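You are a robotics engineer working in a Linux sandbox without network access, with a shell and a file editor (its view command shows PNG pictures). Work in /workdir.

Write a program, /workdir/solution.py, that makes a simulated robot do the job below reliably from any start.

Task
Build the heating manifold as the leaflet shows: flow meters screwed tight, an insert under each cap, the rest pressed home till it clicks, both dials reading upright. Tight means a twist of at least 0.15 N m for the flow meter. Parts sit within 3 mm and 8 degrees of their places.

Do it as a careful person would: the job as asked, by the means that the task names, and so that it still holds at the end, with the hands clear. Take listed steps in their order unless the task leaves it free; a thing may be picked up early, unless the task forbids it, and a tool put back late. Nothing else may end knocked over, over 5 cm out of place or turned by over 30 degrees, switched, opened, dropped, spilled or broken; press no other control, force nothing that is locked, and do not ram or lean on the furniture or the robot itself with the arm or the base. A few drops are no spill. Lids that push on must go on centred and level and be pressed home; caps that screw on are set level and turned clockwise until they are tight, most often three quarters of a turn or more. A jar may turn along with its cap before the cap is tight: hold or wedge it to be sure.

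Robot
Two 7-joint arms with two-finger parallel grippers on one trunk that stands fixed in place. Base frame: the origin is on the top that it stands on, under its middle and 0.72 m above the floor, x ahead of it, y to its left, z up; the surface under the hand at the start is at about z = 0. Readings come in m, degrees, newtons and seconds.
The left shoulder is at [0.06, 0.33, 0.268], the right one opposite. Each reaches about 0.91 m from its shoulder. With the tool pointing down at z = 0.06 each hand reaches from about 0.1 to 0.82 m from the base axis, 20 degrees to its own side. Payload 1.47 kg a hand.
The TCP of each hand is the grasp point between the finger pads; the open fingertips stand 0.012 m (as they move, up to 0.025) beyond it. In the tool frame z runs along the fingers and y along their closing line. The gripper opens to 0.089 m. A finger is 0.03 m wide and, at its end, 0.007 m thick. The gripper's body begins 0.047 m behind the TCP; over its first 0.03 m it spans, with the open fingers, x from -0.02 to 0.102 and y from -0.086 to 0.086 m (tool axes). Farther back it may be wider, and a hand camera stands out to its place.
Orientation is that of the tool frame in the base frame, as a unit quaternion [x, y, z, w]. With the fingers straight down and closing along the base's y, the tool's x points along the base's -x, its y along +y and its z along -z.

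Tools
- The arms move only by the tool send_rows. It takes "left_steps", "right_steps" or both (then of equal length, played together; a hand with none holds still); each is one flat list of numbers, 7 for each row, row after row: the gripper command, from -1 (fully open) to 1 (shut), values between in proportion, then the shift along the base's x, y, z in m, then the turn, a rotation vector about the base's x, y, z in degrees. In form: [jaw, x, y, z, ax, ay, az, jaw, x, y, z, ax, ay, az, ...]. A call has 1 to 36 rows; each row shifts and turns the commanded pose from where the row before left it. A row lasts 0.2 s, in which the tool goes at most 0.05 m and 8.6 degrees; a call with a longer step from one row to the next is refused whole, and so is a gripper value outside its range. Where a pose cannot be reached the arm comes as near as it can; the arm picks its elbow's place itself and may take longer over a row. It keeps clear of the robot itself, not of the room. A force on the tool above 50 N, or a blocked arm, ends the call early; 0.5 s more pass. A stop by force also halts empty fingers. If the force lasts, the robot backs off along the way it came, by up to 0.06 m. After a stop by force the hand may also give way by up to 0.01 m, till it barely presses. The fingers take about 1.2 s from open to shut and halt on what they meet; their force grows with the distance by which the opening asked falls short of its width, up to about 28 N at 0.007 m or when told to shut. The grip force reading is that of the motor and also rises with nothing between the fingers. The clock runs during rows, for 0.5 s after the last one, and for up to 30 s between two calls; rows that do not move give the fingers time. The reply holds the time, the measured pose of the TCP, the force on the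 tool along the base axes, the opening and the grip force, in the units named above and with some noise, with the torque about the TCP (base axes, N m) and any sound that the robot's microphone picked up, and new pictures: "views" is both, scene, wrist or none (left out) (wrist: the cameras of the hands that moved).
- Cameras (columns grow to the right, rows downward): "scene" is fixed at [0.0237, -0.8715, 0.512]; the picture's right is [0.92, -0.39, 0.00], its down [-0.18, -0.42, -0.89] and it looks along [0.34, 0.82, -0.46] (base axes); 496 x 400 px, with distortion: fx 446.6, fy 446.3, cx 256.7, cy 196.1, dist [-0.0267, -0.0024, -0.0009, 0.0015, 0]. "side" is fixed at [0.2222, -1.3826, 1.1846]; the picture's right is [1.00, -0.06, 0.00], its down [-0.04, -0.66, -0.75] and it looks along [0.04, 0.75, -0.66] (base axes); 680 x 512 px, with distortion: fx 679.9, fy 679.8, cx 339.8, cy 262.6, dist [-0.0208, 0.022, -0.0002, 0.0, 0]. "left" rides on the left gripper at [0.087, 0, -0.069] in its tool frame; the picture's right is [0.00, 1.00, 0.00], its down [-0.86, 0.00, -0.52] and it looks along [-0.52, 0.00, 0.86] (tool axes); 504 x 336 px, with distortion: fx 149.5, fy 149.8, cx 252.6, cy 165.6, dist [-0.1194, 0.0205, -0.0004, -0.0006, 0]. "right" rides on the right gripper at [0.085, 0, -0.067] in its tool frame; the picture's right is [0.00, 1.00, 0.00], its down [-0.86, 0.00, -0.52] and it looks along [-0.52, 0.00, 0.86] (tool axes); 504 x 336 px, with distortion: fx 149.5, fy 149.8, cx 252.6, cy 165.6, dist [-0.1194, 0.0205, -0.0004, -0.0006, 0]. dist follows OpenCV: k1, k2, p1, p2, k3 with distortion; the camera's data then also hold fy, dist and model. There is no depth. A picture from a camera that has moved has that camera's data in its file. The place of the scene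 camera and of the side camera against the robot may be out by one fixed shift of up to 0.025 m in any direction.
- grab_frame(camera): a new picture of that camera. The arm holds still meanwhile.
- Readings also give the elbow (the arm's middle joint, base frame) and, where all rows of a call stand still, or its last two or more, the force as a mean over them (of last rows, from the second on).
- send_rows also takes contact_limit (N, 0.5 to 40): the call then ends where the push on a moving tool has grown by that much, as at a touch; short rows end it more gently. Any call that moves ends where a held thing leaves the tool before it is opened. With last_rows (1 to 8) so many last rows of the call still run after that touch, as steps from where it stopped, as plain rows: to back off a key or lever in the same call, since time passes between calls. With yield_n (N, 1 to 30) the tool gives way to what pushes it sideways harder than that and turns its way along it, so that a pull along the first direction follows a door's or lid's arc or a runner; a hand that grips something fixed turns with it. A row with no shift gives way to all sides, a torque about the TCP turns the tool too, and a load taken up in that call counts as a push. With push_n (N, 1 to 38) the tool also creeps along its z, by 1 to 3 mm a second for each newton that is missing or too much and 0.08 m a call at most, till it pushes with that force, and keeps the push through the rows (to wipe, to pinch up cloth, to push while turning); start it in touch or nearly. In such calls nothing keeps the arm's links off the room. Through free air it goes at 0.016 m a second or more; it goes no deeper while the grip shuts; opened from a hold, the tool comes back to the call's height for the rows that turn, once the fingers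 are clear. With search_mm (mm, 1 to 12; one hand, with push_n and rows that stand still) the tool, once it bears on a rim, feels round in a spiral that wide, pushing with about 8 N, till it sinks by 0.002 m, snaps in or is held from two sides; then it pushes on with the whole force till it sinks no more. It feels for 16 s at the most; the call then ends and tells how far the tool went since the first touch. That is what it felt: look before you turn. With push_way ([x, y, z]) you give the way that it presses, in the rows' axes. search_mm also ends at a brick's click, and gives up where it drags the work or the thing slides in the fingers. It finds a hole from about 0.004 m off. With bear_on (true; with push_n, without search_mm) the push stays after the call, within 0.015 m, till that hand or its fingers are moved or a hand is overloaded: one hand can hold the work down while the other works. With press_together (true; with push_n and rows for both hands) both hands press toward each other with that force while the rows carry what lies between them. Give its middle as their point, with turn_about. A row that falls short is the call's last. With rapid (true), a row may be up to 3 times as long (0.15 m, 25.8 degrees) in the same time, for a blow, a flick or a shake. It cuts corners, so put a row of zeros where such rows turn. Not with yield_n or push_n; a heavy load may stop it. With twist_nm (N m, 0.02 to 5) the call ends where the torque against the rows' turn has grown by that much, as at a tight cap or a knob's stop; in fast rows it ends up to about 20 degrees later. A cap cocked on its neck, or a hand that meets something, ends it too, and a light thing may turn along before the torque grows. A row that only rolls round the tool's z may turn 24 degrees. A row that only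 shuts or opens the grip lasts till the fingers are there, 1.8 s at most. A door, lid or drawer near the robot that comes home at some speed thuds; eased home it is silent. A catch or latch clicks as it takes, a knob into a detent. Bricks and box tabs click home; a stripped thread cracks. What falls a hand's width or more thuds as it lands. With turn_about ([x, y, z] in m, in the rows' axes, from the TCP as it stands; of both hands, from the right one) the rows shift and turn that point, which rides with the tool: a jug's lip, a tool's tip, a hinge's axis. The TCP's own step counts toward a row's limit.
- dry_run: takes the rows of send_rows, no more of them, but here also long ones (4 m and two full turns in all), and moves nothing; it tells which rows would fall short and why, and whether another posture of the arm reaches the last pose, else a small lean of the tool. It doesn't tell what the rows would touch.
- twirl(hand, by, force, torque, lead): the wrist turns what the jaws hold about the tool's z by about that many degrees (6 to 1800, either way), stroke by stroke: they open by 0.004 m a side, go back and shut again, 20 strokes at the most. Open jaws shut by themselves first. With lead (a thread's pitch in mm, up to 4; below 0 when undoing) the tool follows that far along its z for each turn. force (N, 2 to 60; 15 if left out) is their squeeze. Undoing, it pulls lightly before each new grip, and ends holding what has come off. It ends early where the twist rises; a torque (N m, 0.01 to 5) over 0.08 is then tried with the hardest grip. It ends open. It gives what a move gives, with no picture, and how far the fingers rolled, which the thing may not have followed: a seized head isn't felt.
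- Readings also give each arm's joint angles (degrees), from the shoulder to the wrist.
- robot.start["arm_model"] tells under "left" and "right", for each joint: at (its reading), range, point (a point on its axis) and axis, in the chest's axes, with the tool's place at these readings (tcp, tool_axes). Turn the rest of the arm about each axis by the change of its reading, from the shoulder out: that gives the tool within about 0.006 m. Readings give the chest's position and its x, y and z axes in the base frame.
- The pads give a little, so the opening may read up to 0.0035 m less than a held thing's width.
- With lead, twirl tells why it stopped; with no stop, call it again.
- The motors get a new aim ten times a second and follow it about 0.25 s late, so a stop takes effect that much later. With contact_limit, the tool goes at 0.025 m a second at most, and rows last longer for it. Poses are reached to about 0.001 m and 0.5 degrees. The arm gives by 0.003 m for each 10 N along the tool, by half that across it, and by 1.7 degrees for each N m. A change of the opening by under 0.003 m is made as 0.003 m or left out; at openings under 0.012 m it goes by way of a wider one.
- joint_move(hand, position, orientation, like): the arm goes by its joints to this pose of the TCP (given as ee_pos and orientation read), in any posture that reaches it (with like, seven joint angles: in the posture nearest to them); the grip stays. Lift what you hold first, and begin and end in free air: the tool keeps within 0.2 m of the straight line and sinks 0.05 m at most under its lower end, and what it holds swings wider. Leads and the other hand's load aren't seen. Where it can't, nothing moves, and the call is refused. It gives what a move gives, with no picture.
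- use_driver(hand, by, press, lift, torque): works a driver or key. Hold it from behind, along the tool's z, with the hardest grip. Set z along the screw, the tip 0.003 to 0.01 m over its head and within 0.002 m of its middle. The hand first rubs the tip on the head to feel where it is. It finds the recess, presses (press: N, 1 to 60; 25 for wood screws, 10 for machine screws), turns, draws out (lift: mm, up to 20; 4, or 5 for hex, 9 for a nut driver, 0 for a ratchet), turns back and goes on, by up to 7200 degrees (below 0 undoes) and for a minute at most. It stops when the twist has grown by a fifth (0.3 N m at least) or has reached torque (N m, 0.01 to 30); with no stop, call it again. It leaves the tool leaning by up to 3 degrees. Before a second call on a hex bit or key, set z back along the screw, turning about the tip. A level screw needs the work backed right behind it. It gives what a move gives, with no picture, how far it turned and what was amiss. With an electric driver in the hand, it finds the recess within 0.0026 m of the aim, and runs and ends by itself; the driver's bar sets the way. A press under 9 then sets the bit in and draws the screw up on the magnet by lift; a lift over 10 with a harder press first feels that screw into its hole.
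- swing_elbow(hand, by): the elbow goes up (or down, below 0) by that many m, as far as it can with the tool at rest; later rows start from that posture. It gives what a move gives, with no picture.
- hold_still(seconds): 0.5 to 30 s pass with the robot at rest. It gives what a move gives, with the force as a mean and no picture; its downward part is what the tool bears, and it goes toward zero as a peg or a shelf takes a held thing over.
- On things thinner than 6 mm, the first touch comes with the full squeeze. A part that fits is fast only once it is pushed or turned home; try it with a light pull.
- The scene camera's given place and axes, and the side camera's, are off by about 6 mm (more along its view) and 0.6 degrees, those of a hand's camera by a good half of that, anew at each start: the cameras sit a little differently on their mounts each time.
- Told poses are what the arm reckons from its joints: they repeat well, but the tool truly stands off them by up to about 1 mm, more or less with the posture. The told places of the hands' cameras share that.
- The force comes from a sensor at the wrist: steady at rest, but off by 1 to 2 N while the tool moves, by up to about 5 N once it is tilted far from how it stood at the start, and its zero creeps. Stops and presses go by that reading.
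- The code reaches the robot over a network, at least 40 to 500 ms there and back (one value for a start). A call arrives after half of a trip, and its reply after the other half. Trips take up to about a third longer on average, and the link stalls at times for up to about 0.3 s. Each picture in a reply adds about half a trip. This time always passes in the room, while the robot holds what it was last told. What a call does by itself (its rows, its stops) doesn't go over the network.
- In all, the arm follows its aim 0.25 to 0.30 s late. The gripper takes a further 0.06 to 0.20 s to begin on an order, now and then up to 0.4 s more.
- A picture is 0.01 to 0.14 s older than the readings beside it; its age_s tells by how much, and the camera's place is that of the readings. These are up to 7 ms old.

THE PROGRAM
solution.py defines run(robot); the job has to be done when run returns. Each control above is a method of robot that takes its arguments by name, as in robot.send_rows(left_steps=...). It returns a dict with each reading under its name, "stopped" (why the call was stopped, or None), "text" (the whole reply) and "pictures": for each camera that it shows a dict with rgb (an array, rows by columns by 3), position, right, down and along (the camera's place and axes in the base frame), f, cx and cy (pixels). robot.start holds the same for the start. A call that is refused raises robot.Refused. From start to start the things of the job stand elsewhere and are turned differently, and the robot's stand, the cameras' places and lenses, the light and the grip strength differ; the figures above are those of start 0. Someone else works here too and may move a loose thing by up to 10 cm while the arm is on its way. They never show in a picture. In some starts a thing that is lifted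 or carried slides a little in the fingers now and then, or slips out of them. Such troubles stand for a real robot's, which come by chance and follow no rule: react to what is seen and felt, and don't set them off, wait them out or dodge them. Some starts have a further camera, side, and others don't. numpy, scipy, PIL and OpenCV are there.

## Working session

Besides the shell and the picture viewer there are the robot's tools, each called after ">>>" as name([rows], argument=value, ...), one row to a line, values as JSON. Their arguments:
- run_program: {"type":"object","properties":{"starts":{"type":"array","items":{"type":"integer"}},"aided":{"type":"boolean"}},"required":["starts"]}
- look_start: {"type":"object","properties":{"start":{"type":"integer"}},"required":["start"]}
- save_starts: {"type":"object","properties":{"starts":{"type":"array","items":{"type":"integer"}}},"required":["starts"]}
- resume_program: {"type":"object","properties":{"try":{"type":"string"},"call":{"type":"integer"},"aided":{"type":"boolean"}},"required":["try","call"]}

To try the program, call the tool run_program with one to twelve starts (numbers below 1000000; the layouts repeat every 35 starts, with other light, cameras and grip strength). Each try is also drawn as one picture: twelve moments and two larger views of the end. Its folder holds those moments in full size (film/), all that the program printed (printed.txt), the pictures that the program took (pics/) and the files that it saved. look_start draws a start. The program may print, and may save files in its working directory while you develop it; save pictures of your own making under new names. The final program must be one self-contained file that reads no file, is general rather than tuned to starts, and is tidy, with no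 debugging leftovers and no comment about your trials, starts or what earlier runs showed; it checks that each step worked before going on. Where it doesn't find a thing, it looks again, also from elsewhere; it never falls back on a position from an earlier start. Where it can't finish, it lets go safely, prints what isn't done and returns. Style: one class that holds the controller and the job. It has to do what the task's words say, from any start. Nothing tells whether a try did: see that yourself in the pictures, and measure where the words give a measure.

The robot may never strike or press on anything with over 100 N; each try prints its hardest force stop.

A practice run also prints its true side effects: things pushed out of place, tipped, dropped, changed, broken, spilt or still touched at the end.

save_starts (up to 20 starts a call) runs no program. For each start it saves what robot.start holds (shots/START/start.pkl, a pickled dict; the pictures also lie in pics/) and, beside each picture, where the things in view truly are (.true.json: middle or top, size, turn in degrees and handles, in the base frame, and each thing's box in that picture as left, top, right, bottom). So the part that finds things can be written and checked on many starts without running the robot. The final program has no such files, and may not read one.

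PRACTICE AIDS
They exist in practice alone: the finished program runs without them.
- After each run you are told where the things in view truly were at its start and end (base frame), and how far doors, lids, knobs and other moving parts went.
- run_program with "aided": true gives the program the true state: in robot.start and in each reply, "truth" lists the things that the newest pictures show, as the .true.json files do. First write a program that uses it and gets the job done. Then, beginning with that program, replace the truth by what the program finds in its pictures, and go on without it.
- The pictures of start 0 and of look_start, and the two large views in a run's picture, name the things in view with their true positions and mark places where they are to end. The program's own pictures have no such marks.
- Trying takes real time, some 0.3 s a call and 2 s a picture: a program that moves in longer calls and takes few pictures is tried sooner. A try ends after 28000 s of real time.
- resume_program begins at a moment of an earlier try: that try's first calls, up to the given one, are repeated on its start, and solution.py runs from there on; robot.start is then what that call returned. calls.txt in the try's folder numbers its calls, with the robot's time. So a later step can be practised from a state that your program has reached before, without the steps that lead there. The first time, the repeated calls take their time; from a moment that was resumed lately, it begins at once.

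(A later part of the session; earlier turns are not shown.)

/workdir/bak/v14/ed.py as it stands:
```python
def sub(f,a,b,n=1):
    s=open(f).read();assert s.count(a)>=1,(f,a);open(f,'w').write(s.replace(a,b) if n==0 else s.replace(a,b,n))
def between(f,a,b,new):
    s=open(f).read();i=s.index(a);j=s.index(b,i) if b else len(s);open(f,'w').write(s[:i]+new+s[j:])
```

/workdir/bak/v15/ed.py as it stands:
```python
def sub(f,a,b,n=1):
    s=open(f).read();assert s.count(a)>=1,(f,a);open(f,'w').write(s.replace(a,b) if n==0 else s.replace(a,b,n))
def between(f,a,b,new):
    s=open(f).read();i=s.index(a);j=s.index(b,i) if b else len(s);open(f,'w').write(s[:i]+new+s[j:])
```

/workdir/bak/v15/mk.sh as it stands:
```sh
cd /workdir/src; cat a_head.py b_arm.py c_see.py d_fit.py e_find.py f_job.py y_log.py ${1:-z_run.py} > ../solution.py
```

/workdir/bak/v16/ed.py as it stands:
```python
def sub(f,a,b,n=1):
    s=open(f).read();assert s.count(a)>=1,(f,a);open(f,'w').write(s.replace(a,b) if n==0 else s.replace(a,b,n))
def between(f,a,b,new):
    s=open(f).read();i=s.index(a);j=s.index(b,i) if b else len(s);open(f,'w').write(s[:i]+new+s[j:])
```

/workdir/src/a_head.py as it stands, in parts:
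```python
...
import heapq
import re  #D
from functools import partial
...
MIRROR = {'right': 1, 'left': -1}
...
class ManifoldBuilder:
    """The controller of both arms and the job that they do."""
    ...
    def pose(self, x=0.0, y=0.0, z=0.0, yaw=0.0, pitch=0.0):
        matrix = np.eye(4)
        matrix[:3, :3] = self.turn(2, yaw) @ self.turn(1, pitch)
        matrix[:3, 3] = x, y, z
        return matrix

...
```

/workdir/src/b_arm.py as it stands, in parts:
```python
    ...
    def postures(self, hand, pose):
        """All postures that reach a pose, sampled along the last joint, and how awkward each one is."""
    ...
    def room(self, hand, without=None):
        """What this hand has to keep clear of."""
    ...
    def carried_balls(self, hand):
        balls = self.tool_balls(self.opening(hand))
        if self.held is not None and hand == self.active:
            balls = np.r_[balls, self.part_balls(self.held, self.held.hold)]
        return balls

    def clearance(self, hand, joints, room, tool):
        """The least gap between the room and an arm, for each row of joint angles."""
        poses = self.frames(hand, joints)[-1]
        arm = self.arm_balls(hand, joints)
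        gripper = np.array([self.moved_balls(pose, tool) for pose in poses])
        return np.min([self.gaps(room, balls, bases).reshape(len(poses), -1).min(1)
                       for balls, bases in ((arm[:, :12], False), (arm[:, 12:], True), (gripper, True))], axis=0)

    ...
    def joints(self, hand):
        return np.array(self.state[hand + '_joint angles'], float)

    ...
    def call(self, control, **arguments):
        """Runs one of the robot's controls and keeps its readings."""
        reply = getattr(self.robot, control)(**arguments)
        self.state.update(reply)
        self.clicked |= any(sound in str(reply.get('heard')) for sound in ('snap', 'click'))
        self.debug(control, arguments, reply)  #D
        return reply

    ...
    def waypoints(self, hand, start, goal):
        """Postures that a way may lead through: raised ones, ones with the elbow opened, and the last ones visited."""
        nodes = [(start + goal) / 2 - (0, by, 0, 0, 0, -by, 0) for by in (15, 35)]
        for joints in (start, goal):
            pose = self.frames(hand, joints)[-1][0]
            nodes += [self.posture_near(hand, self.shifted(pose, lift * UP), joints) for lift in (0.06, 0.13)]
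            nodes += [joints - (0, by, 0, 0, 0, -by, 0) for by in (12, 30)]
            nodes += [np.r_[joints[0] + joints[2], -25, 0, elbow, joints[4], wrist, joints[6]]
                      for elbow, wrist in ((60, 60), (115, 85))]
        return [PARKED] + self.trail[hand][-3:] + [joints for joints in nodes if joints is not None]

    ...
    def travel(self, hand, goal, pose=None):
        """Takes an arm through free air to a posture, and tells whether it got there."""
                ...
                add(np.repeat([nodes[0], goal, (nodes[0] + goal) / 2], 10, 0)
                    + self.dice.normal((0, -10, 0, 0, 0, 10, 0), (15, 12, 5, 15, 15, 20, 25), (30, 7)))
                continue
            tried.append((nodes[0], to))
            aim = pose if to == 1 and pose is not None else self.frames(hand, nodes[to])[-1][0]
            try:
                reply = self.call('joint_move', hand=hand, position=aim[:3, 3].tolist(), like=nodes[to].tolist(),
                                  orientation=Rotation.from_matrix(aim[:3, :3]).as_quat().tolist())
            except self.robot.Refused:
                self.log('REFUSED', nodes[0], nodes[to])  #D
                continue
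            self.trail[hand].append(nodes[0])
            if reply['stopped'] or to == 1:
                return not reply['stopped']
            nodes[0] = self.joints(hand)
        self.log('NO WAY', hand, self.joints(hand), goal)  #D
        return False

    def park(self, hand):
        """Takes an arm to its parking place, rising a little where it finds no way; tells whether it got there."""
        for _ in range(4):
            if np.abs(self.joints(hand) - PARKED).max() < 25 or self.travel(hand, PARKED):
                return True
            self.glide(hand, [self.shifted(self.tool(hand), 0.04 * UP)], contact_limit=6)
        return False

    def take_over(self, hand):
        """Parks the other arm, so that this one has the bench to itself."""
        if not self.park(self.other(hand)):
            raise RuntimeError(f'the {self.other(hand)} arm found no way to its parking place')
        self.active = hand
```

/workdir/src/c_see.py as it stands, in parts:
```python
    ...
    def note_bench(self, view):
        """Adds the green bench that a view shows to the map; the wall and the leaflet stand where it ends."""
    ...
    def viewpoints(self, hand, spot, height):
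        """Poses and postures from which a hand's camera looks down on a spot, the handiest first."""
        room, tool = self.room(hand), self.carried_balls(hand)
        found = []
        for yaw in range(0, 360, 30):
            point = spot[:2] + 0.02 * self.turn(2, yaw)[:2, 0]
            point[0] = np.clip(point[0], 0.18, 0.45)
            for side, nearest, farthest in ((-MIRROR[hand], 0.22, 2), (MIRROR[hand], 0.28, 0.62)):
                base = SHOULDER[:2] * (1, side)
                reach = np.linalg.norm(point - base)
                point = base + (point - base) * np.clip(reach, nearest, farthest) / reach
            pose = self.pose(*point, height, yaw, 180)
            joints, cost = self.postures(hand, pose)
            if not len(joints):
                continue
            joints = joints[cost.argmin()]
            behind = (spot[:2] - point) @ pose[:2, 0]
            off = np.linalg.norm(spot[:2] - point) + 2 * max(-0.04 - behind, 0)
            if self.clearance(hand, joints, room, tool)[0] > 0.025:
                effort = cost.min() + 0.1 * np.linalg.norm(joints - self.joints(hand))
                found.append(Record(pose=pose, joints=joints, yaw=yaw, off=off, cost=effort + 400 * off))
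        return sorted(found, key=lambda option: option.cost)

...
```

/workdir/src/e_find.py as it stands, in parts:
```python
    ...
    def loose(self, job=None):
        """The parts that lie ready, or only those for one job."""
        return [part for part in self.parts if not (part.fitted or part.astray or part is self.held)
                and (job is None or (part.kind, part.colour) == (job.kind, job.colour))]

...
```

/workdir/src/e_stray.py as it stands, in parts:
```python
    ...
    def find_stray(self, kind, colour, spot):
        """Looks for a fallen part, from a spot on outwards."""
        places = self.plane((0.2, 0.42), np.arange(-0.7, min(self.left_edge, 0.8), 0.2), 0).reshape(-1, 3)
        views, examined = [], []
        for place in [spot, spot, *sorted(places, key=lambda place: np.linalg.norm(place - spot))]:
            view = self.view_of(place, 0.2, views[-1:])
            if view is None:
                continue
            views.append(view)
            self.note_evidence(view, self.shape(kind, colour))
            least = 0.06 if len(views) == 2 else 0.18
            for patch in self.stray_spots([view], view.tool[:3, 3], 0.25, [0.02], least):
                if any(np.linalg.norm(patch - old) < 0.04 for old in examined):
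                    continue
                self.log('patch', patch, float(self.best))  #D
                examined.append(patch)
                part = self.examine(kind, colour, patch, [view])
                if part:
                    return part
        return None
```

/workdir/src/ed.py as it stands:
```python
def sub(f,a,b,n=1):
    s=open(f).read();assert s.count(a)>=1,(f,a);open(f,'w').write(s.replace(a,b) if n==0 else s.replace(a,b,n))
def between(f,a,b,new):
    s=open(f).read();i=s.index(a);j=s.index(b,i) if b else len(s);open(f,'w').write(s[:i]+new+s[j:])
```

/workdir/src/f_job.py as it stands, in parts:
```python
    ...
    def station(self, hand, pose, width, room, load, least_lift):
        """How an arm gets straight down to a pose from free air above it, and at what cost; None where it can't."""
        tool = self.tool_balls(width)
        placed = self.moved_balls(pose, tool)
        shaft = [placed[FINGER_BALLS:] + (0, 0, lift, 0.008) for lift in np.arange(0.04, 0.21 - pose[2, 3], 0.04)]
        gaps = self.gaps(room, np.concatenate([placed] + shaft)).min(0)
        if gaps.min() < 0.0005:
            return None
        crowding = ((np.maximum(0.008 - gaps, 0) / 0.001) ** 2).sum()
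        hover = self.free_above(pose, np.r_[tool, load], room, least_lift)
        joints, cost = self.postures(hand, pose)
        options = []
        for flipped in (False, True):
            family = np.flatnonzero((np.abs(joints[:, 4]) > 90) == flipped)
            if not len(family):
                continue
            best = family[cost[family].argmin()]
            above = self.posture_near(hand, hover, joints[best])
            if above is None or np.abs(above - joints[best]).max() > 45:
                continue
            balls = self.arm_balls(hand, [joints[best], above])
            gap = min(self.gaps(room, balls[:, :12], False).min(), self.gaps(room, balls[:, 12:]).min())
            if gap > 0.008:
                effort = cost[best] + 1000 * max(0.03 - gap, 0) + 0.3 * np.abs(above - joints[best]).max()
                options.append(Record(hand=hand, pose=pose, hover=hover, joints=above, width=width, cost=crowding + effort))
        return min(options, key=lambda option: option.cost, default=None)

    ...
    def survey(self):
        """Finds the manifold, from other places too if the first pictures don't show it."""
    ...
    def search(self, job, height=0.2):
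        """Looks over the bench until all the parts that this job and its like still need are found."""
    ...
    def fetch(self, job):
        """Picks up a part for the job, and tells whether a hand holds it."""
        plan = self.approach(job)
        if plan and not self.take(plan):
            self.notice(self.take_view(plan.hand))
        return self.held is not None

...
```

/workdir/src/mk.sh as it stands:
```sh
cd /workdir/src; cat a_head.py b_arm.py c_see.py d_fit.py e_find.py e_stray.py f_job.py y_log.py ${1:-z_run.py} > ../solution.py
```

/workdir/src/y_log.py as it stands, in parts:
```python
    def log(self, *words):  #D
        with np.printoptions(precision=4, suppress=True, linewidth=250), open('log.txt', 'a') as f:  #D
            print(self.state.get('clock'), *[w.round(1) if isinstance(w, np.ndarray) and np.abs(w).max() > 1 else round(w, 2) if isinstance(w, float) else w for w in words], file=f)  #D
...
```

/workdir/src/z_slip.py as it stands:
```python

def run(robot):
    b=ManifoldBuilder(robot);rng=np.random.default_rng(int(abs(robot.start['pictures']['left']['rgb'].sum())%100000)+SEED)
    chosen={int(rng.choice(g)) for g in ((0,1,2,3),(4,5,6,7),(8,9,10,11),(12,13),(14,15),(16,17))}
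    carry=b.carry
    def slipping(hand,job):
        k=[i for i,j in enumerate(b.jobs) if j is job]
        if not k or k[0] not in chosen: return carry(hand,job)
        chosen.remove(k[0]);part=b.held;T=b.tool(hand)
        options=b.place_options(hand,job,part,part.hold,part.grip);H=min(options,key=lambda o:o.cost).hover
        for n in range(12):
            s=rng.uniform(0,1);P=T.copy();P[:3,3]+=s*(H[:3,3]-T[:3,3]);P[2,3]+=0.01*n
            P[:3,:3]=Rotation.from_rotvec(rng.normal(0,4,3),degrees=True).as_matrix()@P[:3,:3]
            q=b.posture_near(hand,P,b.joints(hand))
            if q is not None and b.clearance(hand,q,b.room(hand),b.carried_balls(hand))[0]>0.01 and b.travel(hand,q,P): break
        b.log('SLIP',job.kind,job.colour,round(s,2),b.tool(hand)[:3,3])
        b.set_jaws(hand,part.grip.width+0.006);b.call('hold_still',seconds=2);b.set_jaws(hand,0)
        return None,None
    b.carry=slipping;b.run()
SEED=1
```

```bash
cd /workdir/runs; awk '$1>1070 && $1<1158' 022_start89/log.txt | grep -v " view " | cut -c1-175 | head -48; echo; awk '$1>752 && $1<775' 022_start92/log.txt | grep -v " view " | cut -c1-175
```

```text
1074.2     send_rows l [ 0.4035 -0.0134  0.0317] [ 48  26   1 116 -18  48 -43]  F [-0.5, -0.6, 0.5] w 0.0284 
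1075.2     send_rows l [ 0.402  -0.0141  0.0309] [ 48  26   1 116 -18  48 -43]  F [-0.3, -0.4, 0.5] w 0.0284 
1075.2 low [-0.7534  0.3891  0.2018] 0.95 63 -15.73
1077.6     send_rows l [ 0.4021 -0.014   0.0309] [ 48  26   1 116 -18  48 -43]  F [-0.2, -0.5, 0.4] w 0.016 
1079.5     send_rows l [ 0.4018 -0.0135  0.0733] [ 48  21   2 116 -16  53 -44]  F [-0.4, -0.4, 0.3] w 0.016 
1079.5 place handle [0.2559 0.4151 0.071 ] 34 [  2.1 -13.8  -0.  151.7 156.9 -45.3 109.5]
1079.5 REFUSED [ 48.   21.2   2.1 115.6 -16.4  53.  -44.4] [ 25.  -31.3   1.  133.6  70.3  38.9  32.6]
1083.7     joint_move l [0.5426 0.0865 0.3091] [ 25 -12   1 134  70  20  33] 1.0 F [-1.8, 0.7, -0.5] w 0.016 
1088.5     joint_move l [0.4203 0.2236 0.852 ] [  5 -25  -2 115 156  85 109] 3.0 F [-3.8, 0.1, 1.1] w 0.016 
1092.1     joint_move l [0.4137 0.3715 0.2973] [  2 -44   0 152 157 -16 110] 0.0 F [-2.4, -0.5, -0.7] w 0.016 
1093.8     joint_move l [0.2554 0.4093 0.133 ] [  3 -14  -2 151 158 -46 108] 2.0 F [0.0, -0.4, 0.7] w 0.016 
1093.8 hold 0 [-2.5 -0.5 -5. ] 0.93 44
1096.2     send_rows l [0.2566 0.4106 0.1191] [  3 -13  -8 151 162 -42  99]  F [-0.1, -0.2, 0.6] w 0.016 
1098.3     send_rows l [0.256  0.41   0.1108] [  3 -11  -8 152 162 -40  99]  F [-0.3, -0.1, 1.0] w 0.016 {'stopped': "the force on the tool changed by as much as was asked; th
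1115.9     send_rows10s l [0.2548 0.4111 0.1106] [  2 -12  -8 152 162 -40 100]  F [-0.5, -0.3, 10.5] w 0.016 {' since the first touch': [-0.0011, 0.0012, -0.0002]}
1115.9 NOT SEATED [-1.1  0.4  7.8]
1117.7     send_rows l [0.2548 0.4111 0.1298] [  3 -14  -8 151 163 -44  98]  F [-0.2, -0.3, 0.3] w 0.016 
1117.7 place handle [0.2559 0.4151 0.071 ] 417 [ -6.1 -14.2  -0.  149.9 163.9 -44.4  96. ]
1118.9     joint_move l [0.2561 0.4105 0.1341] [ -5 -15  -1 150 165 -44  94] 2.0 F [-0.2, -0.3, 0.1] w 0.016 
1118.9 hold 0 [-2.1  0.4 -0.7] 0.95 38
1121.4     send_rows l [0.2554 0.4108 0.1187] [ -5 -12  -1 151 165 -42  95]  F [-0.2, -0.1, 0.6] w 0.016 
1123.5     send_rows l [0.2561 0.4112 0.1107] [ -5 -11  -1 152 164 -40  97]  F [-0.2, -0.4, 1.1] w 0.016 {'stopped': "the force on the tool changed by as much as was asked; th
1134.7     send_rows10s l [0.2576 0.4168 0.1009] [ -6  -9   0 152 162 -38  99]  F [0.7, -0.7, 2.5] w 0.016 {'stopped': 'it sank and bears again, or is held from two sides', ' 
1136.3     send_rows l [0.2578 0.4168 0.1006] [ -6  -9   0 152 161 -38 100]  F [-0.9, -0.6, 8.7] w 0.016 
1138.0     send_rows l [0.2582 0.4169 0.1003] [ -6  -9   0 152 161 -38 100]  F [-1.9, -0.4, 14.7] w 0.016 
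1139.7     send_rows l [0.2578 0.4165 0.0996] [ -6  -9   0 152 161 -38 100]  F [-3.6, -3.0, 23.3] w 0.016 {'heard': 'snap'}
1139.7 pressed [-3.4 -2.9 22.7] True
1141.3     send_rows l [0.2578 0.4165 0.0997] [ -6  -9   0 152 161 -38 100]  F [2.0, 0.6, 3.2] w 0.016 
1141.3 seated [ 1.9  5.8 -3.1]
1142.8     send_rows l [0.257  0.4165 0.0985] [ -6  -9   0 152 161 -37 100]  F [-0.1, -0.3, 0.8] w 0.0256 
1144.3     send_rows l [0.2569 0.4162 0.1542] [ -5 -17  -2 148 164 -48  95]  F [0.0, -0.2, 0.6] w 0.0256 
1144.3 fitted (array([4.6371, 1.8841, 0.    ]), np.float64(1.0), 59, np.float64(0.7))
1146.6     joint_move l [0.4042 0.4085 0.3327] [ -4 -47  -2 148 163 -19  96] 1.0 F [-2.5, -0.5, -0.4] w 0.0256 
1149.8     joint_move l [0.4194 0.2241 0.8508] [  8 -26  -5 115 155  84 108] 4.0 F [-3.9, 0.3, 1.1] w 0.0256 
1154.1     joint_move l [0.3678 0.33   0.9359] [ -2 -25   0  59   2  61  -1] 2.0 F [-3.5, -0.7, -0.6] w 0.0256 
1156.9     joint_move l [0.2451 0.3304 0.628 ] [ -2 -20   1  59   0 141  -1] 2.0 F [-0.3, 0.1, 0.6] w 0.0256 

753.1     send_rows l [ 0.2588 -0.0707  0.1075] [ 59   6   5 131  -1  43   3]  F [-0.1, 1.2, 0.4] w 0.0344 
753.1 seated [-0.1599 -0.7251 -0.9643]
754.3     send_rows l [ 0.2588 -0.0707  0.1074] [ 59   6   5 131  -1  43   3]  F [0.3, 0.9, 0.0] w 0.0444 
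755.5     send_rows l [ 0.2583 -0.0709  0.1634] [ 58   0   5 128   0  52   3]  F [0.2, 0.4, 0.3] w 0.0444 
755.5 fitted (array([-1.2474, -0.8306,  0.    ]), np.float64(1.0), 59, np.float64(-15.6))
755.5 JOB cap blue
755.5 plan left cap [ 0.2065 -0.3425  0.    ] (0.035, 105, 0, 0) 43 [78.  53.8 -0.  59.8 -0.7 66.4  3. ]
757.5     send_rows l [ 0.2583 -0.0709  0.1629] [ 58   0   5 128   0  52   3]  F [0.4, 0.5, 0.1] w 0.0472 
759.7     joint_move l [ 0.2061 -0.3428  0.0881] [77 53  2 60 -2 66  4] 2.0 F [0.5, 1.0, 0.3] w 0.0472 
759.7 marks 0.0 1.77 0.68
759.7 marks 73.0 2.27 0.88
759.7 marks 73.0 2.22 0.89
763.5     send_rows l [ 0.2064 -0.3426  0.0463] [76 57  2 61 -2 63  4]  F [0.4, 0.5, 0.2] w 0.0472 
764.4     send_rows l [ 0.2064 -0.3426  0.0464] [76 57  2 61 -2 63  4]  F [0.3, 0.5, 0.3] w 0.0472 
764.4 MISSED
765.8     send_rows l [ 0.2065 -0.3422  0.0876] [76 53  2 60 -2 66  3]  F [0.4, 0.5, -0.4] w 0.0472 
765.8 marks 0.0 1.75 0.68
765.8 marks -3.0 2.54 0.92
765.8 marks 71.0 2.52 0.93
765.8 plan left cap [ 0.2062 -0.3423  0.    ] (0.035, 45, 0, 0) 56 [ 78.   53.7  -0.   60.   -0.6  66.4 -57. ]
770.3     joint_move l [ 0.2063 -0.3426  0.0875] [ 78  54   0  60   0  66 -58] 1.0 F [0.5, 0.4, 0.1] w 0.0472 
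770.3 marks 0.0 1.42 0.72
770.3 marks -71.0 2.54 0.98
774.3     send_rows l [ 0.2044 -0.3411  0.0327] [ 78  57   0  63   0  60 -57]  F [0.3, 0.8, -0.1] w 0.0472 
774.3 low [-0.3969 -0.0382 -0.0008] 0.89 56 -0.0
```

```bash
cd /workdir/src; cat > /tmp/e2.py <<'E'
from ed import sub, between
sub('e_stray.py','''            views.append(view)
''','''            views.append(view)
            self.note_bench(view)
''')
sub('c_see.py','''            point[0] = np.clip(point[0], 0.18, 0.45)
''','''            point = np.clip(point, (0.18, -1), (0.45, self.left_edge - 0.11))
''')
sub('f_job.py','''effort = cost[best] + 1000 * max(0.03 - gap, 0) + 0.3 * np.abs(above - joints[best]).max()''',
'''effort = cost[best] + 30 * flipped + 1000 * max(0.03 - gap, 0) + 0.3 * np.abs(above - joints[best]).max()''')
E
PYTHONPATH=. python /tmp/e2.py
cat > z_flip.py <<'E'

def run(robot):
    b=ManifoldBuilder(robot);b.survey();rng=np.random.default_rng(3)
    old=b.waypoints
    def variant(pairs):
        def w(hand,start,goal):
            nodes=old(hand,start,goal)
            if abs(start[4]-goal[4])>90:
                for q in (start,goal):
                    nodes+=[np.r_[q[0]+q[2],s,0,e,q[4],wr*(1 if abs(q[4])<90 else -1),q[6]] for s,e,wr in pairs]
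            return nodes
        return w
    count={'n':0,'r':0,'off':0};call=b.call
    def counting(control,**a):
        try: r=call(control,**a)
        except robot.Refused: count['r']+=1;raise
        count['n']+=1
        if 'like' in a: count['off']=max(count['off'],np.abs(b.joints(a['hand'])-a['like']).max())
        return r
    b.call=counting
    for k in range(10):
        hand=('left','right')[k%2];b.take_over(hand);room,tool=b.room(hand),b.carried_balls(hand)
        def sample(flip):
            while True:
                a=np.radians(rng.uniform(-80,80));r=rng.uniform(0.15,0.22) if flip else rng.uniform(0.25,0.45)
                P=b.pose(0.06+r*np.cos(a),-0.33*MIRROR[hand]+r*np.sin(a),0.11 if flip else 0.16,rng.uniform(0,360),180)
                q,c=b.postures(hand,P);m=(np.abs(q[:,4])>90)==flip
                if m.any():
                    q=q[m][c[m].argmin()]
                    if b.clearance(hand,q,room,tool)[0]>0.012: return q,P
        F,U=sample(True),sample(False);b.travel(hand,*U);out=[]
        for name,pairs in (('old',[]),('a',[(-25,115,20)]),('b',[(-35,135,20)])):
            b.waypoints=variant(pairs);b.log('VARIANT',name)
            for goal in (F,U):
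                b.trail[hand]=[];count.update(n=0,r=0,off=0);ok=b.travel(hand,*goal);out.append(f"{name}:{'ok' if ok else 'NO'} {count['n']}/{count['r']}/{count['off']:.0f}")
        print(hand[0],F[0].round().astype(int),' | '.join(out))
    b.park(hand)
E
sh mk.sh z_flip.py
```

```text
(no output)
```

>>> run_program(starts=[12])

```text
start 12: the program ran to its end; ended at 638 s after 227 calls; force stops 0; side effects: none; picture: runs/023_start12/film.png
truly, at the start (base frame, m): valve insert middle [0.22, 0.407, 0.024], turned -60.0 degrees; valve insert middle [0.248, 0.36, 0.024], turned -60.0 degrees; valve insert middle [0.275, 0.312, 0.024], turned -60.0 degrees; valve insert middle [0.302, 0.264, 0.024], turned -60.0 degrees; flow meter middle [0.272, 0.437, 0.044], turned -60.0 degrees; blue valve cap middle [0.105, -0.195, 0.015], turned -57.0 degrees; flow meter middle [0.3, 0.389, 0.044], turned -60.0 degrees; blue valve cap middle [0.121, -0.089, 0.015], turned -82.0 degrees; flow meter middle [0.327, 0.342, 0.044], turned -60.0 degrees; blue valve cap middle [0.217, -0.298, 0.015], turned -116.0 degrees; flow meter middle [0.354, 0.294, 0.044], turned -60.0 degrees; blue valve cap middle [0.313, -0.198, 0.015], turned -67.0 degrees; air vent middle [0.401, -0.383, 0.043], turned -110.0 degrees; red thermometer middle [0.343, -0.362, 0.023], turned -110.0 degrees; red handle middle [0.366, -0.276, 0.01], turned -99.0 degrees; air vent middle [0.377, -0.45, 0.043], turned -110.0 degrees
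truly, at the end (base frame, m): valve insert middle [0.22, 0.407, 0.024], turned -60.0 degrees; valve insert middle [0.248, 0.36, 0.024], turned -60.0 degrees; valve insert middle [0.275, 0.312, 0.024], turned -60.0 degrees; valve insert middle [0.302, 0.264, 0.024], turned -60.0 degrees; flow meter middle [0.272, 0.437, 0.044], turned -60.0 degrees; blue valve cap middle [0.105, -0.195, 0.015], turned -57.0 degrees; flow meter middle [0.3, 0.389, 0.044], turned -60.0 degrees; blue valve cap middle [0.121, -0.089, 0.015], turned -82.0 degrees; flow meter middle [0.327, 0.342, 0.044], turned -60.0 degrees; blue valve cap middle [0.217, -0.298, 0.015], turned -116.0 degrees; flow meter middle [0.354, 0.294, 0.044], turned -60.0 degrees; blue valve cap middle [0.313, -0.198, 0.015], turned -67.0 degrees; air vent middle [0.401, -0.383, 0.043], turned -110.0 degrees; red thermometer middle [0.343, -0.362, 0.023], turned -110.0 degrees; red handle middle [0.366, -0.276, 0.01], turned -99.0 degrees; air vent middle [0.377, -0.45, 0.043], turned -110.0 degrees
l [ -64  -28   37  161 -157  -45  108] old:ok 2/0/8 | old:ok 4/0/2 | a:ok 3/0/10 | a:ok 3/0/6 | b:ok 3/0/9 | b:ok 3/0/6
r [ -6 -24 -43 157 156 -44 146] old:ok 2/0/1 | old:ok 2/0/4 | a:ok 3/0/3 | a:ok 3/0/2 | b:ok 3/0/3 | b:ok 3/0/2
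l [-128  -26   41  158 -156  -45  126] old:ok 4/0/3 | old:ok 4/0/5 | a:ok 4/0/6 | a:ok 4/0/7 | b:ok 5/0/4 | b:ok 4/0/3
r [131 -26 -41 158 156 -45  -3] old:ok 3/0/4 | old:ok 3/0/4 | a:ok 2/0/2 | a:ok 3/0/3 | b:ok 3/0/2 | b:ok 3/0/3
l [   7  -29  -36  161  157  -45 -114] old:ok 5/0/8 | old:ok 5/0/4 | a:ok 4/0/10 | a:ok 4/0/8 | b:ok 3/0/8 | b:ok 3/0/8
r [ 122  -27  -39  159  156  -45 -123] old:ok 3/0/1 | old:ok 3/0/2 | a:ok 3/0/1 | a:ok 3/0/2 | b:ok 3/0/6 | b:ok 3/0/7
l [ 37 -20 -54 151 156 -44 156] old:ok 3/0/4 | old:ok 3/0/3 | a:ok 3/0/3 | a:ok 3/0/5 | b:ok 3/0/3 | b:ok 3/1/2
r [ 113  -26  -40  158  157  -44 -110] old:ok 3/0/2 | old:ok 3/0/3 | a:ok 3/0/9 | a:ok 3/0/8 | b:ok 3/0/6 | b:ok 3/0/6
l [ -12  -20   52  152 -157  -44  -69] old:ok 3/0/3 | old:ok 3/0/1 | a:ok 3/0/2 | a:ok 3/0/2 | b:ok 3/0/3 | b:ok 3/0/2
r [108 -27 -38 160 156 -45 104] old:ok 3/0/5 | old:ok 3/0/3 | a:ok 3/0/4 | a:ok 3/0/2 | b:ok 2/0/4 | b:ok 2/0/2
```

```bash
cd /workdir/runs; awk '$1>415 && $1<470' 022_start83/log.txt | grep "joint_move\|REFUSED\|plan\|place" | sed -E 's/ +/ /g; s/REFUSED \[[^]]*\]/REF/; s/F \[.*//' | cut -c1-120; echo; awk '$1>415 && $1<465' 022_start95/log.txt | grep "joint_move\|REFUSED\|plan\|place" | sed -E 's/ +/ /g; s/REFUSED \[[^]]*\]/REF/; s/F \[.*//' | cut -c1-120
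```

```text
419.6 plan left flow meter [0.1495 0.4993 0.012 ] (0.027, -75, 0, 0) 108 [ -2.2 -22.3 -47.5 153.9 156.3 -44.1 -105. ]
426.2 joint_move l [0.3168 0.5679 0.2338] [ -2 -53 -47 154 153 -14 -102] 3.0 
428.2 joint_move l [0.149 0.4993 0.1706] [ -2 -33 -42 149 155 -59 -100] 2.0 
429.7 joint_move l [0.1496 0.4991 0.1108] [ 0 -24 -49 154 155 -45 -102] 2.0 
438.9 place flow meter [0.3877 0.39 0.065 ] 2 [-10.3 -19. -0. 151.9 0.2 47.3 -85.5]
440.7 joint_move l [0.2285 0.5223 0.1193] [ 2 -35 -52 155 153 -31 -102] 1.0 
442.2 joint_move l [0.3151 0.5678 0.2349] [ -2 -54 -46 155 151 -15 -98] 3.0 
442.2 RE
444.0 joint_move l [0.3261 0.5574 0.2152] [ 2 -53 -50 156 150 -12 -98] 5.0 
444.0 RE
444.0 RE
444.0 RE
444.0 RE
448.3 joint_move l [0.314 0.6646 0.3265] [ -7 -60 -54 154 144 9 -87] 5.0 
448.3 RE
448.3 place flow meter [0.3877 0.39 0.065 ] 17 [-10.5 -19.2 -0. 152.1 0. 47. 34.5]
452.2 joint_move l [0.3635 0.5757 0.8246] [-57 -25 -2 115 143 84 -88] 3.0 
452.2 RE
457.4 joint_move l [0.417 0.396 0.3953] [-11 -25 0 115 0 85 34] 0.0 
459.4 joint_move l [0.3876 0.3905 0.1403] [-11 -20 0 152 0 47 34] 0.0 

425.1 plan left flow meter [0.2063 0.4846 0.012 ] (0.027, 45, 0, 0) 115 [ 22.4 -20. -57.1 149.8 155.6 -44. 30. ]
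429.3 joint_move l [0.5133 0.3833 0.345 ] [ 13 -35 -23 149 80 20 27] 1.0 
431.8 joint_move l [0.2061 0.4844 0.111 ] [ 21 -20 -56 150 156 -44 30] 1.0 
439.7 place flow meter [0.3881 0.2903 0.065 ] 2 [ 7.1 -20.1 -0. 152.9 -0.6 46.9 67.5]
439.7 RE
439.7 RE
439.7 RE
442.5 joint_move l [0.2046 0.4832 0.2296] [ 21 -35 -44 139 155 -70 36] 1.0 
442.5 RE
446.2 joint_move l [0.4895 0.376 0.1635] [ 50 -23 -61 147 162 5 84] 3.0 
446.2 RE
446.2 RE
446.2 RE
446.2 RE
446.2 RE
446.2 RE
446.2 RE
446.2 RE
446.2 RE
446.2 RE
446.2 place flow meter [0.3881 0.2903 0.065 ] 17 [ 7.2 -19.6 -0. 152.4 -0.5 47.3 142.5]
446.2 RE
451.5 joint_move l [0.5342 0.3709 0.2571] [ 48 -34 -59 147 161 18 86] 2.0 
451.5 RE
451.5 RE
453.7 joint_move l [0.4885 0.3761 0.2951] [ 36 -30 -40 134 166 -18 85] 5.0 
453.7 RE
457.7 joint_move l [0.4308 0.3252 0.8597] [-11 -25 0 115 162 85 84] 0.0 
459.9 joint_move l [0.1 0.3 1.1] [ -7 -25 -1 60 160 60 83] 4.0 
459.9 RE
463.1 joint_move l [0.3698 0.1956 0.525 ] [ 27 -56 -30 150 81 63 113] 2.0 
```

```bash
cd /workdir/src; python - <<'E'
from ed import sub, between
sub('b_arm.py','''            except self.robot.Refused:
                self.log('REFUSED', nodes[0], nodes[to])  #D
''','''            except self.robot.Refused:
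                self.log('REFUSED', nodes[0], nodes[to], str(sys.exc_info()[1])[:230])  #D
''')
sub('a_head.py','import re  #D','import re, sys  #D')
between('z_flip.py','    for k in range(10):',None,'''    hand='left';b.take_over(hand)
    for F,U in (([-2.2,-22.3,-47.5,153.9,156.3,-44.1,-105],[-10.3,-19,0,151.9,0.2,47.3,-85.5]),([22.4,-20,-57.1,149.8,155.6,-44,30],[7.1,-20.1,0,152.9,-0.6,46.9,67.5]),([-1.6,-22.2,-48.2,153.7,156.2,-44.1,-45],[7.1,-20.1,0,152.9,-0.6,46.9,-67.5])):
        F,U=np.array(F),np.array(U);out=[]
        b.travel(hand,U)
        for name,pairs in (('old',[]),('a',[(-25,115,20)]),('b',[(-35,135,20)])):
            b.waypoints=variant(pairs);b.log('VARIANT',name)
            for goal in (F,U):
                b.trail[hand]=[];count.update(n=0,r=0,off=0);ok=b.travel(hand,goal);out.append(f"{name}:{'ok' if ok else 'NO'} {count['n']}/{count['r']}/{count['off']:.0f}")
        print(' | '.join(out))
    b.park(hand)
''')
E
sh mk.sh z_flip.py
```

```text
(no output)
```

>>> run_program(starts=[4])

```text
start 4: the program ran to its end; ended at 212 s after 82 calls; force stops 0; side effects: none; picture: runs/024_start4/film.png
truly, at the start (base frame, m): valve insert middle [0.292, 0.713, 0.024], turned -55.0 degrees; valve insert middle [0.323, 0.668, 0.024], turned -55.0 degrees; valve insert middle [0.354, 0.623, 0.024], turned -55.0 degrees; valve insert middle [0.385, 0.577, 0.024], turned -55.0 degrees; flow meter middle [0.341, 0.747, 0.044], turned -55.0 degrees; blue valve cap middle [0.111, 0.12, 0.015], turned -72.0 degrees; flow meter middle [0.372, 0.702, 0.044], turned -55.0 degrees; blue valve cap middle [0.167, 0.199, 0.015], turned -114.0 degrees; flow meter middle [0.404, 0.657, 0.044], turned -55.0 degrees;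 blue valve cap middle [0.212, -0.004, 0.015], turned -114.0 degrees; flow meter middle [0.435, 0.611, 0.044], turned -55.0 degrees; blue valve cap middle [0.197, 0.093, 0.015], turned -112.0 degrees; air vent middle [0.259, -0.107, 0.043], turned -115.0 degrees; red thermometer middle [0.203, -0.08, 0.023], turned -115.0 degrees; red handle middle [0.343, 0.117, 0.01], turned -100.0 degrees; air vent middle [0.228, -0.172, 0.043], turned -115.0 degrees
truly, at the end (base frame, m): valve insert middle [0.292, 0.713, 0.024], turned -55.0 degrees; valve insert middle [0.323, 0.668, 0.024], turned -55.0 degrees; valve insert middle [0.354, 0.623, 0.024], turned -55.0 degrees; valve insert middle [0.385, 0.577, 0.024], turned -55.0 degrees; flow meter middle [0.341, 0.747, 0.044], turned -55.0 degrees; blue valve cap middle [0.111, 0.12, 0.015], turned -72.0 degrees; flow meter middle [0.372, 0.702, 0.044], turned -55.0 degrees; blue valve cap middle [0.167, 0.199, 0.015], turned -114.0 degrees; flow meter middle [0.404, 0.657, 0.044], turned -55.0 degrees; blue valve cap middle [0.212, -0.004, 0.015], turned -114.0 degrees; flow meter middle [0.435, 0.611, 0.044], turned -55.0 degrees; blue valve cap middle [0.197, 0.093, 0.015], turned -112.0 degrees; air vent middle [0.259, -0.107, 0.043], turned -115.0 degrees; red thermometer middle [0.203, -0.08, 0.023], turned -115.0 degrees; red handle middle [0.343, 0.117, 0.01], turned -100.0 degrees; air vent middle [0.228, -0.172, 0.043], turned -115.0 degrees
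old:ok 2/0/9 | old:ok 2/0/3 | a:ok 3/0/11 | a:ok 3/0/2 | b:ok 3/0/8 | b:ok 3/0/8
old:ok 3/0/9 | old:ok 6/0/3 | a:ok 3/0/3 | a:ok 3/0/4 | b:ok 3/0/7 | b:ok 3/0/2
old:ok 5/0/6 | old:ok 5/0/3 | a:ok 3/0/5 | a:ok 3/0/6 | b:ok 3/0/7 | b:ok 3/0/6
```

```bash
cd /workdir/runs; grep REFUSED 024_start4/log.txt | sed -E 's/ +/ /g; s/\.[0-9]//g' | cut -c1-330 | head -12
```

```text
(no output)
```

```bash
cd /workdir/src; python - <<'E'
from ed import sub, between
between('z_flip.py',"    hand='left';b.take_over(hand)",None,'''    hand='left';job=b.jobs[0];job.seat=b.manifold@job.seat;b.search(job);loose=b.loose
    b.loose=lambda j=None:[p for p in loose(j) if j is None or np.linalg.norm(p.pose[:2,3]-(0.206,0.485))<0.02]
    b.fetch(job);F=b.joints(hand);print(F);U=np.array([7.1,-20.1,0,152.9,-0.6,46.9,67.5])
    for name,pairs in (('old',[]),('a',[(-25,115,20)]),('b',[(-35,135,20)])):
        b.waypoints=variant(pairs);b.log('VARIANT',name);out=[]
        for goal in (U,F):
            b.trail[hand]=[];count.update(n=0,r=0,off=0);ok=b.travel(hand,goal);out.append(f"{name}:{'ok' if ok else 'NO'} {count['n']}/{count['r']}/{count['off']:.0f}")
        print(' | '.join(out))
''')
E
sh mk.sh z_flip.py
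```

```text
(no output)
```

>>> run_program(starts=[95])

```text
start 95: the program ran to its end; ended at 89 s after 39 calls; force stops 0; side effects: manifold meter is still touched; picture: runs/025_start95/film.png
truly, at the start (base frame, m): valve insert middle [0.154, 0.653, 0.024], turned -93.0 degrees; valve insert middle [0.151, 0.598, 0.024], turned -93.0 degrees; valve insert middle [0.148, 0.543, 0.024], turned -93.0 degrees; valve insert middle [0.146, 0.488, 0.024], turned -93.0 degrees; flow meter middle [0.214, 0.65, 0.044], turned -93.0 degrees; blue valve cap middle [0.138, -0.047, 0.015], turned -121.0 degrees; flow meter middle [0.211, 0.595, 0.044], turned -93.0 degrees; blue valve cap middle [0.18, 0.047, 0.015], turned -112.0 degrees; flow meter middle [0.208, 0.54, 0.044], turned -93.0 degrees; blue valve cap middle [0.419, -0.014, 0.015], turned -54.0 degrees; flow meter middle [0.206, 0.485, 0.044], turned -93.0 degrees; blue valve cap middle [0.278, -0.051, 0.015], turned -104.0 degrees; air vent middle [0.374, -0.21, 0.043], turned -120.0 degrees; red thermometer middle [0.32, -0.179, 0.023], turned -120.0 degrees; red handle middle [0.461, 0.085, 0.01], turned -96.0 degrees; air vent middle [0.337, -0.273, 0.043], turned -120.0 degrees
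truly, at the end (base frame, m): valve insert middle [0.154, 0.653, 0.024], turned -93.0 degrees; valve insert middle [0.151, 0.598, 0.024], turned -93.0 degrees; valve insert middle [0.148, 0.543, 0.024], turned -93.0 degrees; valve insert middle [0.146, 0.488, 0.024], turned -93.0 degrees; flow meter middle [0.214, 0.65, 0.044], turned -93.0 degrees; blue valve cap middle [0.138, -0.047, 0.015], turned -121.0 degrees; flow meter middle [0.211, 0.595, 0.044], turned -93.0 degrees; blue valve cap middle [0.18, 0.047, 0.015], turned -112.0 degrees; flow meter middle [0.208, 0.54, 0.044], turned -93.0 degrees; blue valve cap middle [0.419, -0.014, 0.015], turned -54.0 degrees; flow meter middle [0.206, 0.485, 0.088], turned -92.0 degrees; blue valve cap middle [0.278, -0.051, 0.015], turned -104.0 degrees; air vent middle [0.374, -0.21, 0.043], turned -120.0 degrees; red thermometer middle [0.32, -0.179, 0.023], turned -120.0 degrees; red handle middle [0.461, 0.085, 0.01], turned -96.0 degrees; air vent middle [0.337, -0.273, 0.043], turned -120.0 degrees
[  -8.1  -57.9  -48.2  173.   -45.4   62.6 -134.2]
old:ok 2/0/2 | old:ok 2/0/1
a:ok 2/0/2 | a:ok 2/0/1
b:ok 2/0/1 | b:ok 2/0/1
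```

```bash
cd /workdir/runs; grep REFUSED 025_start95/log.txt | sed -E 's/ +/ /g; s/\.[0-9]\b//g' | cut -c1-330 | head -12
```

```text
(no output)
```

```bash
cd /workdir/src; sed -i 's/F=b.joints(hand);print(F);/F=np.array([22.4,-20,-57.1,149.8,155.6,-44,30]);F=b.posture_near(hand,b.shifted(b.frames(hand,F)[-1][0],0.01*UP),F);/; s/for goal in (U,F):/for goal in (U,F,U):/' z_flip.py; sh mk.sh z_flip.py
```

```text
(no output)
```

>>> run_program(starts=[95])

```text
start 95: the program ran to its end; ended at 150 s after 87 calls; force stops 0; side effects: manifold meter is still touched; picture: runs/026_start95/film.png
truly, at the start (base frame, m): valve insert middle [0.154, 0.653, 0.024], turned -93.0 degrees; valve insert middle [0.151, 0.598, 0.024], turned -93.0 degrees; valve insert middle [0.148, 0.543, 0.024], turned -93.0 degrees; valve insert middle [0.146, 0.488, 0.024], turned -93.0 degrees; flow meter middle [0.214, 0.65, 0.044], turned -93.0 degrees; blue valve cap middle [0.138, -0.047, 0.015], turned -121.0 degrees; flow meter middle [0.211, 0.595, 0.044], turned -93.0 degrees; blue valve cap middle [0.18, 0.047, 0.015], turned -112.0 degrees; flow meter middle [0.208, 0.54, 0.044], turned -93.0 degrees; blue valve cap middle [0.419, -0.014, 0.015], turned -54.0 degrees; flow meter middle [0.206, 0.485, 0.044], turned -93.0 degrees; blue valve cap middle [0.278, -0.051, 0.015], turned -104.0 degrees; air vent middle [0.374, -0.21, 0.043], turned -120.0 degrees; red thermometer middle [0.32, -0.179, 0.023], turned -120.0 degrees; red handle middle [0.461, 0.085, 0.01], turned -96.0 degrees; air vent middle [0.337, -0.273, 0.043], turned -120.0 degrees
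truly, at the end (base frame, m): valve insert middle [0.154, 0.653, 0.024], turned -93.0 degrees; valve insert middle [0.151, 0.598, 0.024], turned -93.0 degrees; valve insert middle [0.148, 0.543, 0.024], turned -93.0 degrees; valve insert middle [0.146, 0.488, 0.024], turned -93.0 degrees; flow meter middle [0.214, 0.65, 0.044], turned -93.0 degrees; blue valve cap middle [0.138, -0.047, 0.015], turned -121.0 degrees; flow meter middle [0.211, 0.595, 0.044], turned -93.0 degrees; blue valve cap middle [0.18, 0.047, 0.015], turned -112.0 degrees; flow meter middle [0.208, 0.54, 0.044], turned -93.0 degrees; blue valve cap middle [0.419, -0.014, 0.015], turned -54.0 degrees; flow meter middle [0.389, 0.294, 0.128], turned 88.0 degrees; blue valve cap middle [0.278, -0.051, 0.015], turned -104.0 degrees; air vent middle [0.374, -0.21, 0.043], turned -120.0 degrees; red thermometer middle [0.32, -0.179, 0.023], turned -120.0 degrees; red handle middle [0.461, 0.085, 0.01], turned -96.0 degrees; air vent middle [0.337, -0.273, 0.043], turned -120.0 degrees
old:ok 2/0/2 | old:ok 6/8/16 | old:ok 5/3/3
a:ok 1/0/1 | a:ok 5/1/2 | a:ok 5/2/5
b:ok 1/0/2 | b:ok 5/9/3 | b:ok 5/2/5
```

```bash
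cd /workdir/runs; grep REFUSED 026_start95/log.txt | sed -E 's/ +/ /g; s/\.[0-9]\b//g' | cut -c1-330 | head -12
```

```text
62 REFUSED [ 5. -24 0 59 2. 60 66] [-34 -25. 0. 60. 155 60. 30. ] it found no way there; nothing moved
65 REFUSED [ 11 -35 -25 151 78 16 47] [ 20 -21 -54 149 155 -46 30. ] it found no way there; nothing moved
65 REFUSED [ 11 -35 -25 151 78 16 47] [ 20 -33 -54 149 155 -34 30. ] it found no way there; nothing moved
65 REFUSED [ 11 -35 -25 151 78 16 47] [ 15 -28 -45 144 156 -58 31] it found no way there; nothing moved
65 REFUSED [ 11 -35 -25 151 78 16 47] [ 20 -51 -54 149 155 -16 30. ] it found no way there; nothing moved
67 REFUSED [ 11 -55 -25 151. 77 36 48] [ 20 -21 -54 149 155 -46 30. ] it found no way there; nothing moved
67 REFUSED [ 11 -55 -25 151. 77 36 48] [ 20 -35 -42 136 155 -72 36. ] it found no way there; nothing moved
67 REFUSED [ 11 -55 -25 151. 77 36 48] [ 14 -58 -34 145 118 -11 26] it found no way there; nothing moved
76 REFUSED [ 18 -51 -53 149. 158 -16 27] [-34 -25. 0. 115. 156 85. 29] it found no way there; nothing moved
76 REFUSED [ 18 -51 -53 149. 158 -16 27] [ 13 -35 -26 151. 77 15 48] it found no way there; nothing moved
76 REFUSED [ 18 -51 -53 149. 158 -16 27] [ 13 -55 -26 151. 77 35 48] it found no way there; nothing moved
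90 REFUSED [ 4 -25 1 115 2 20 65] [-34 -25. 0. 115. 155 -20. 30. ] it found no way there; nothing moved
```

```bash
cd /workdir/src; python - <<'E'
from ed import sub, between
sub('b_arm.py','''                      for elbow, wrist in ((60, 60), (115, 85))]''','''                      for elbow, wrist in ((60, 60), (115, 85), (115, 20 if abs(joints[4]) < 90 else -20))]''')
sub('b_arm.py',', str(sys.exc_info()[1])[:230])',')')
sub('a_head.py','import re, sys  #D','import re  #D')
E
sed -i 's/^SEED=.*/SEED=2/' z_slip.py; sh mk.sh
```

```text
(no output)
```

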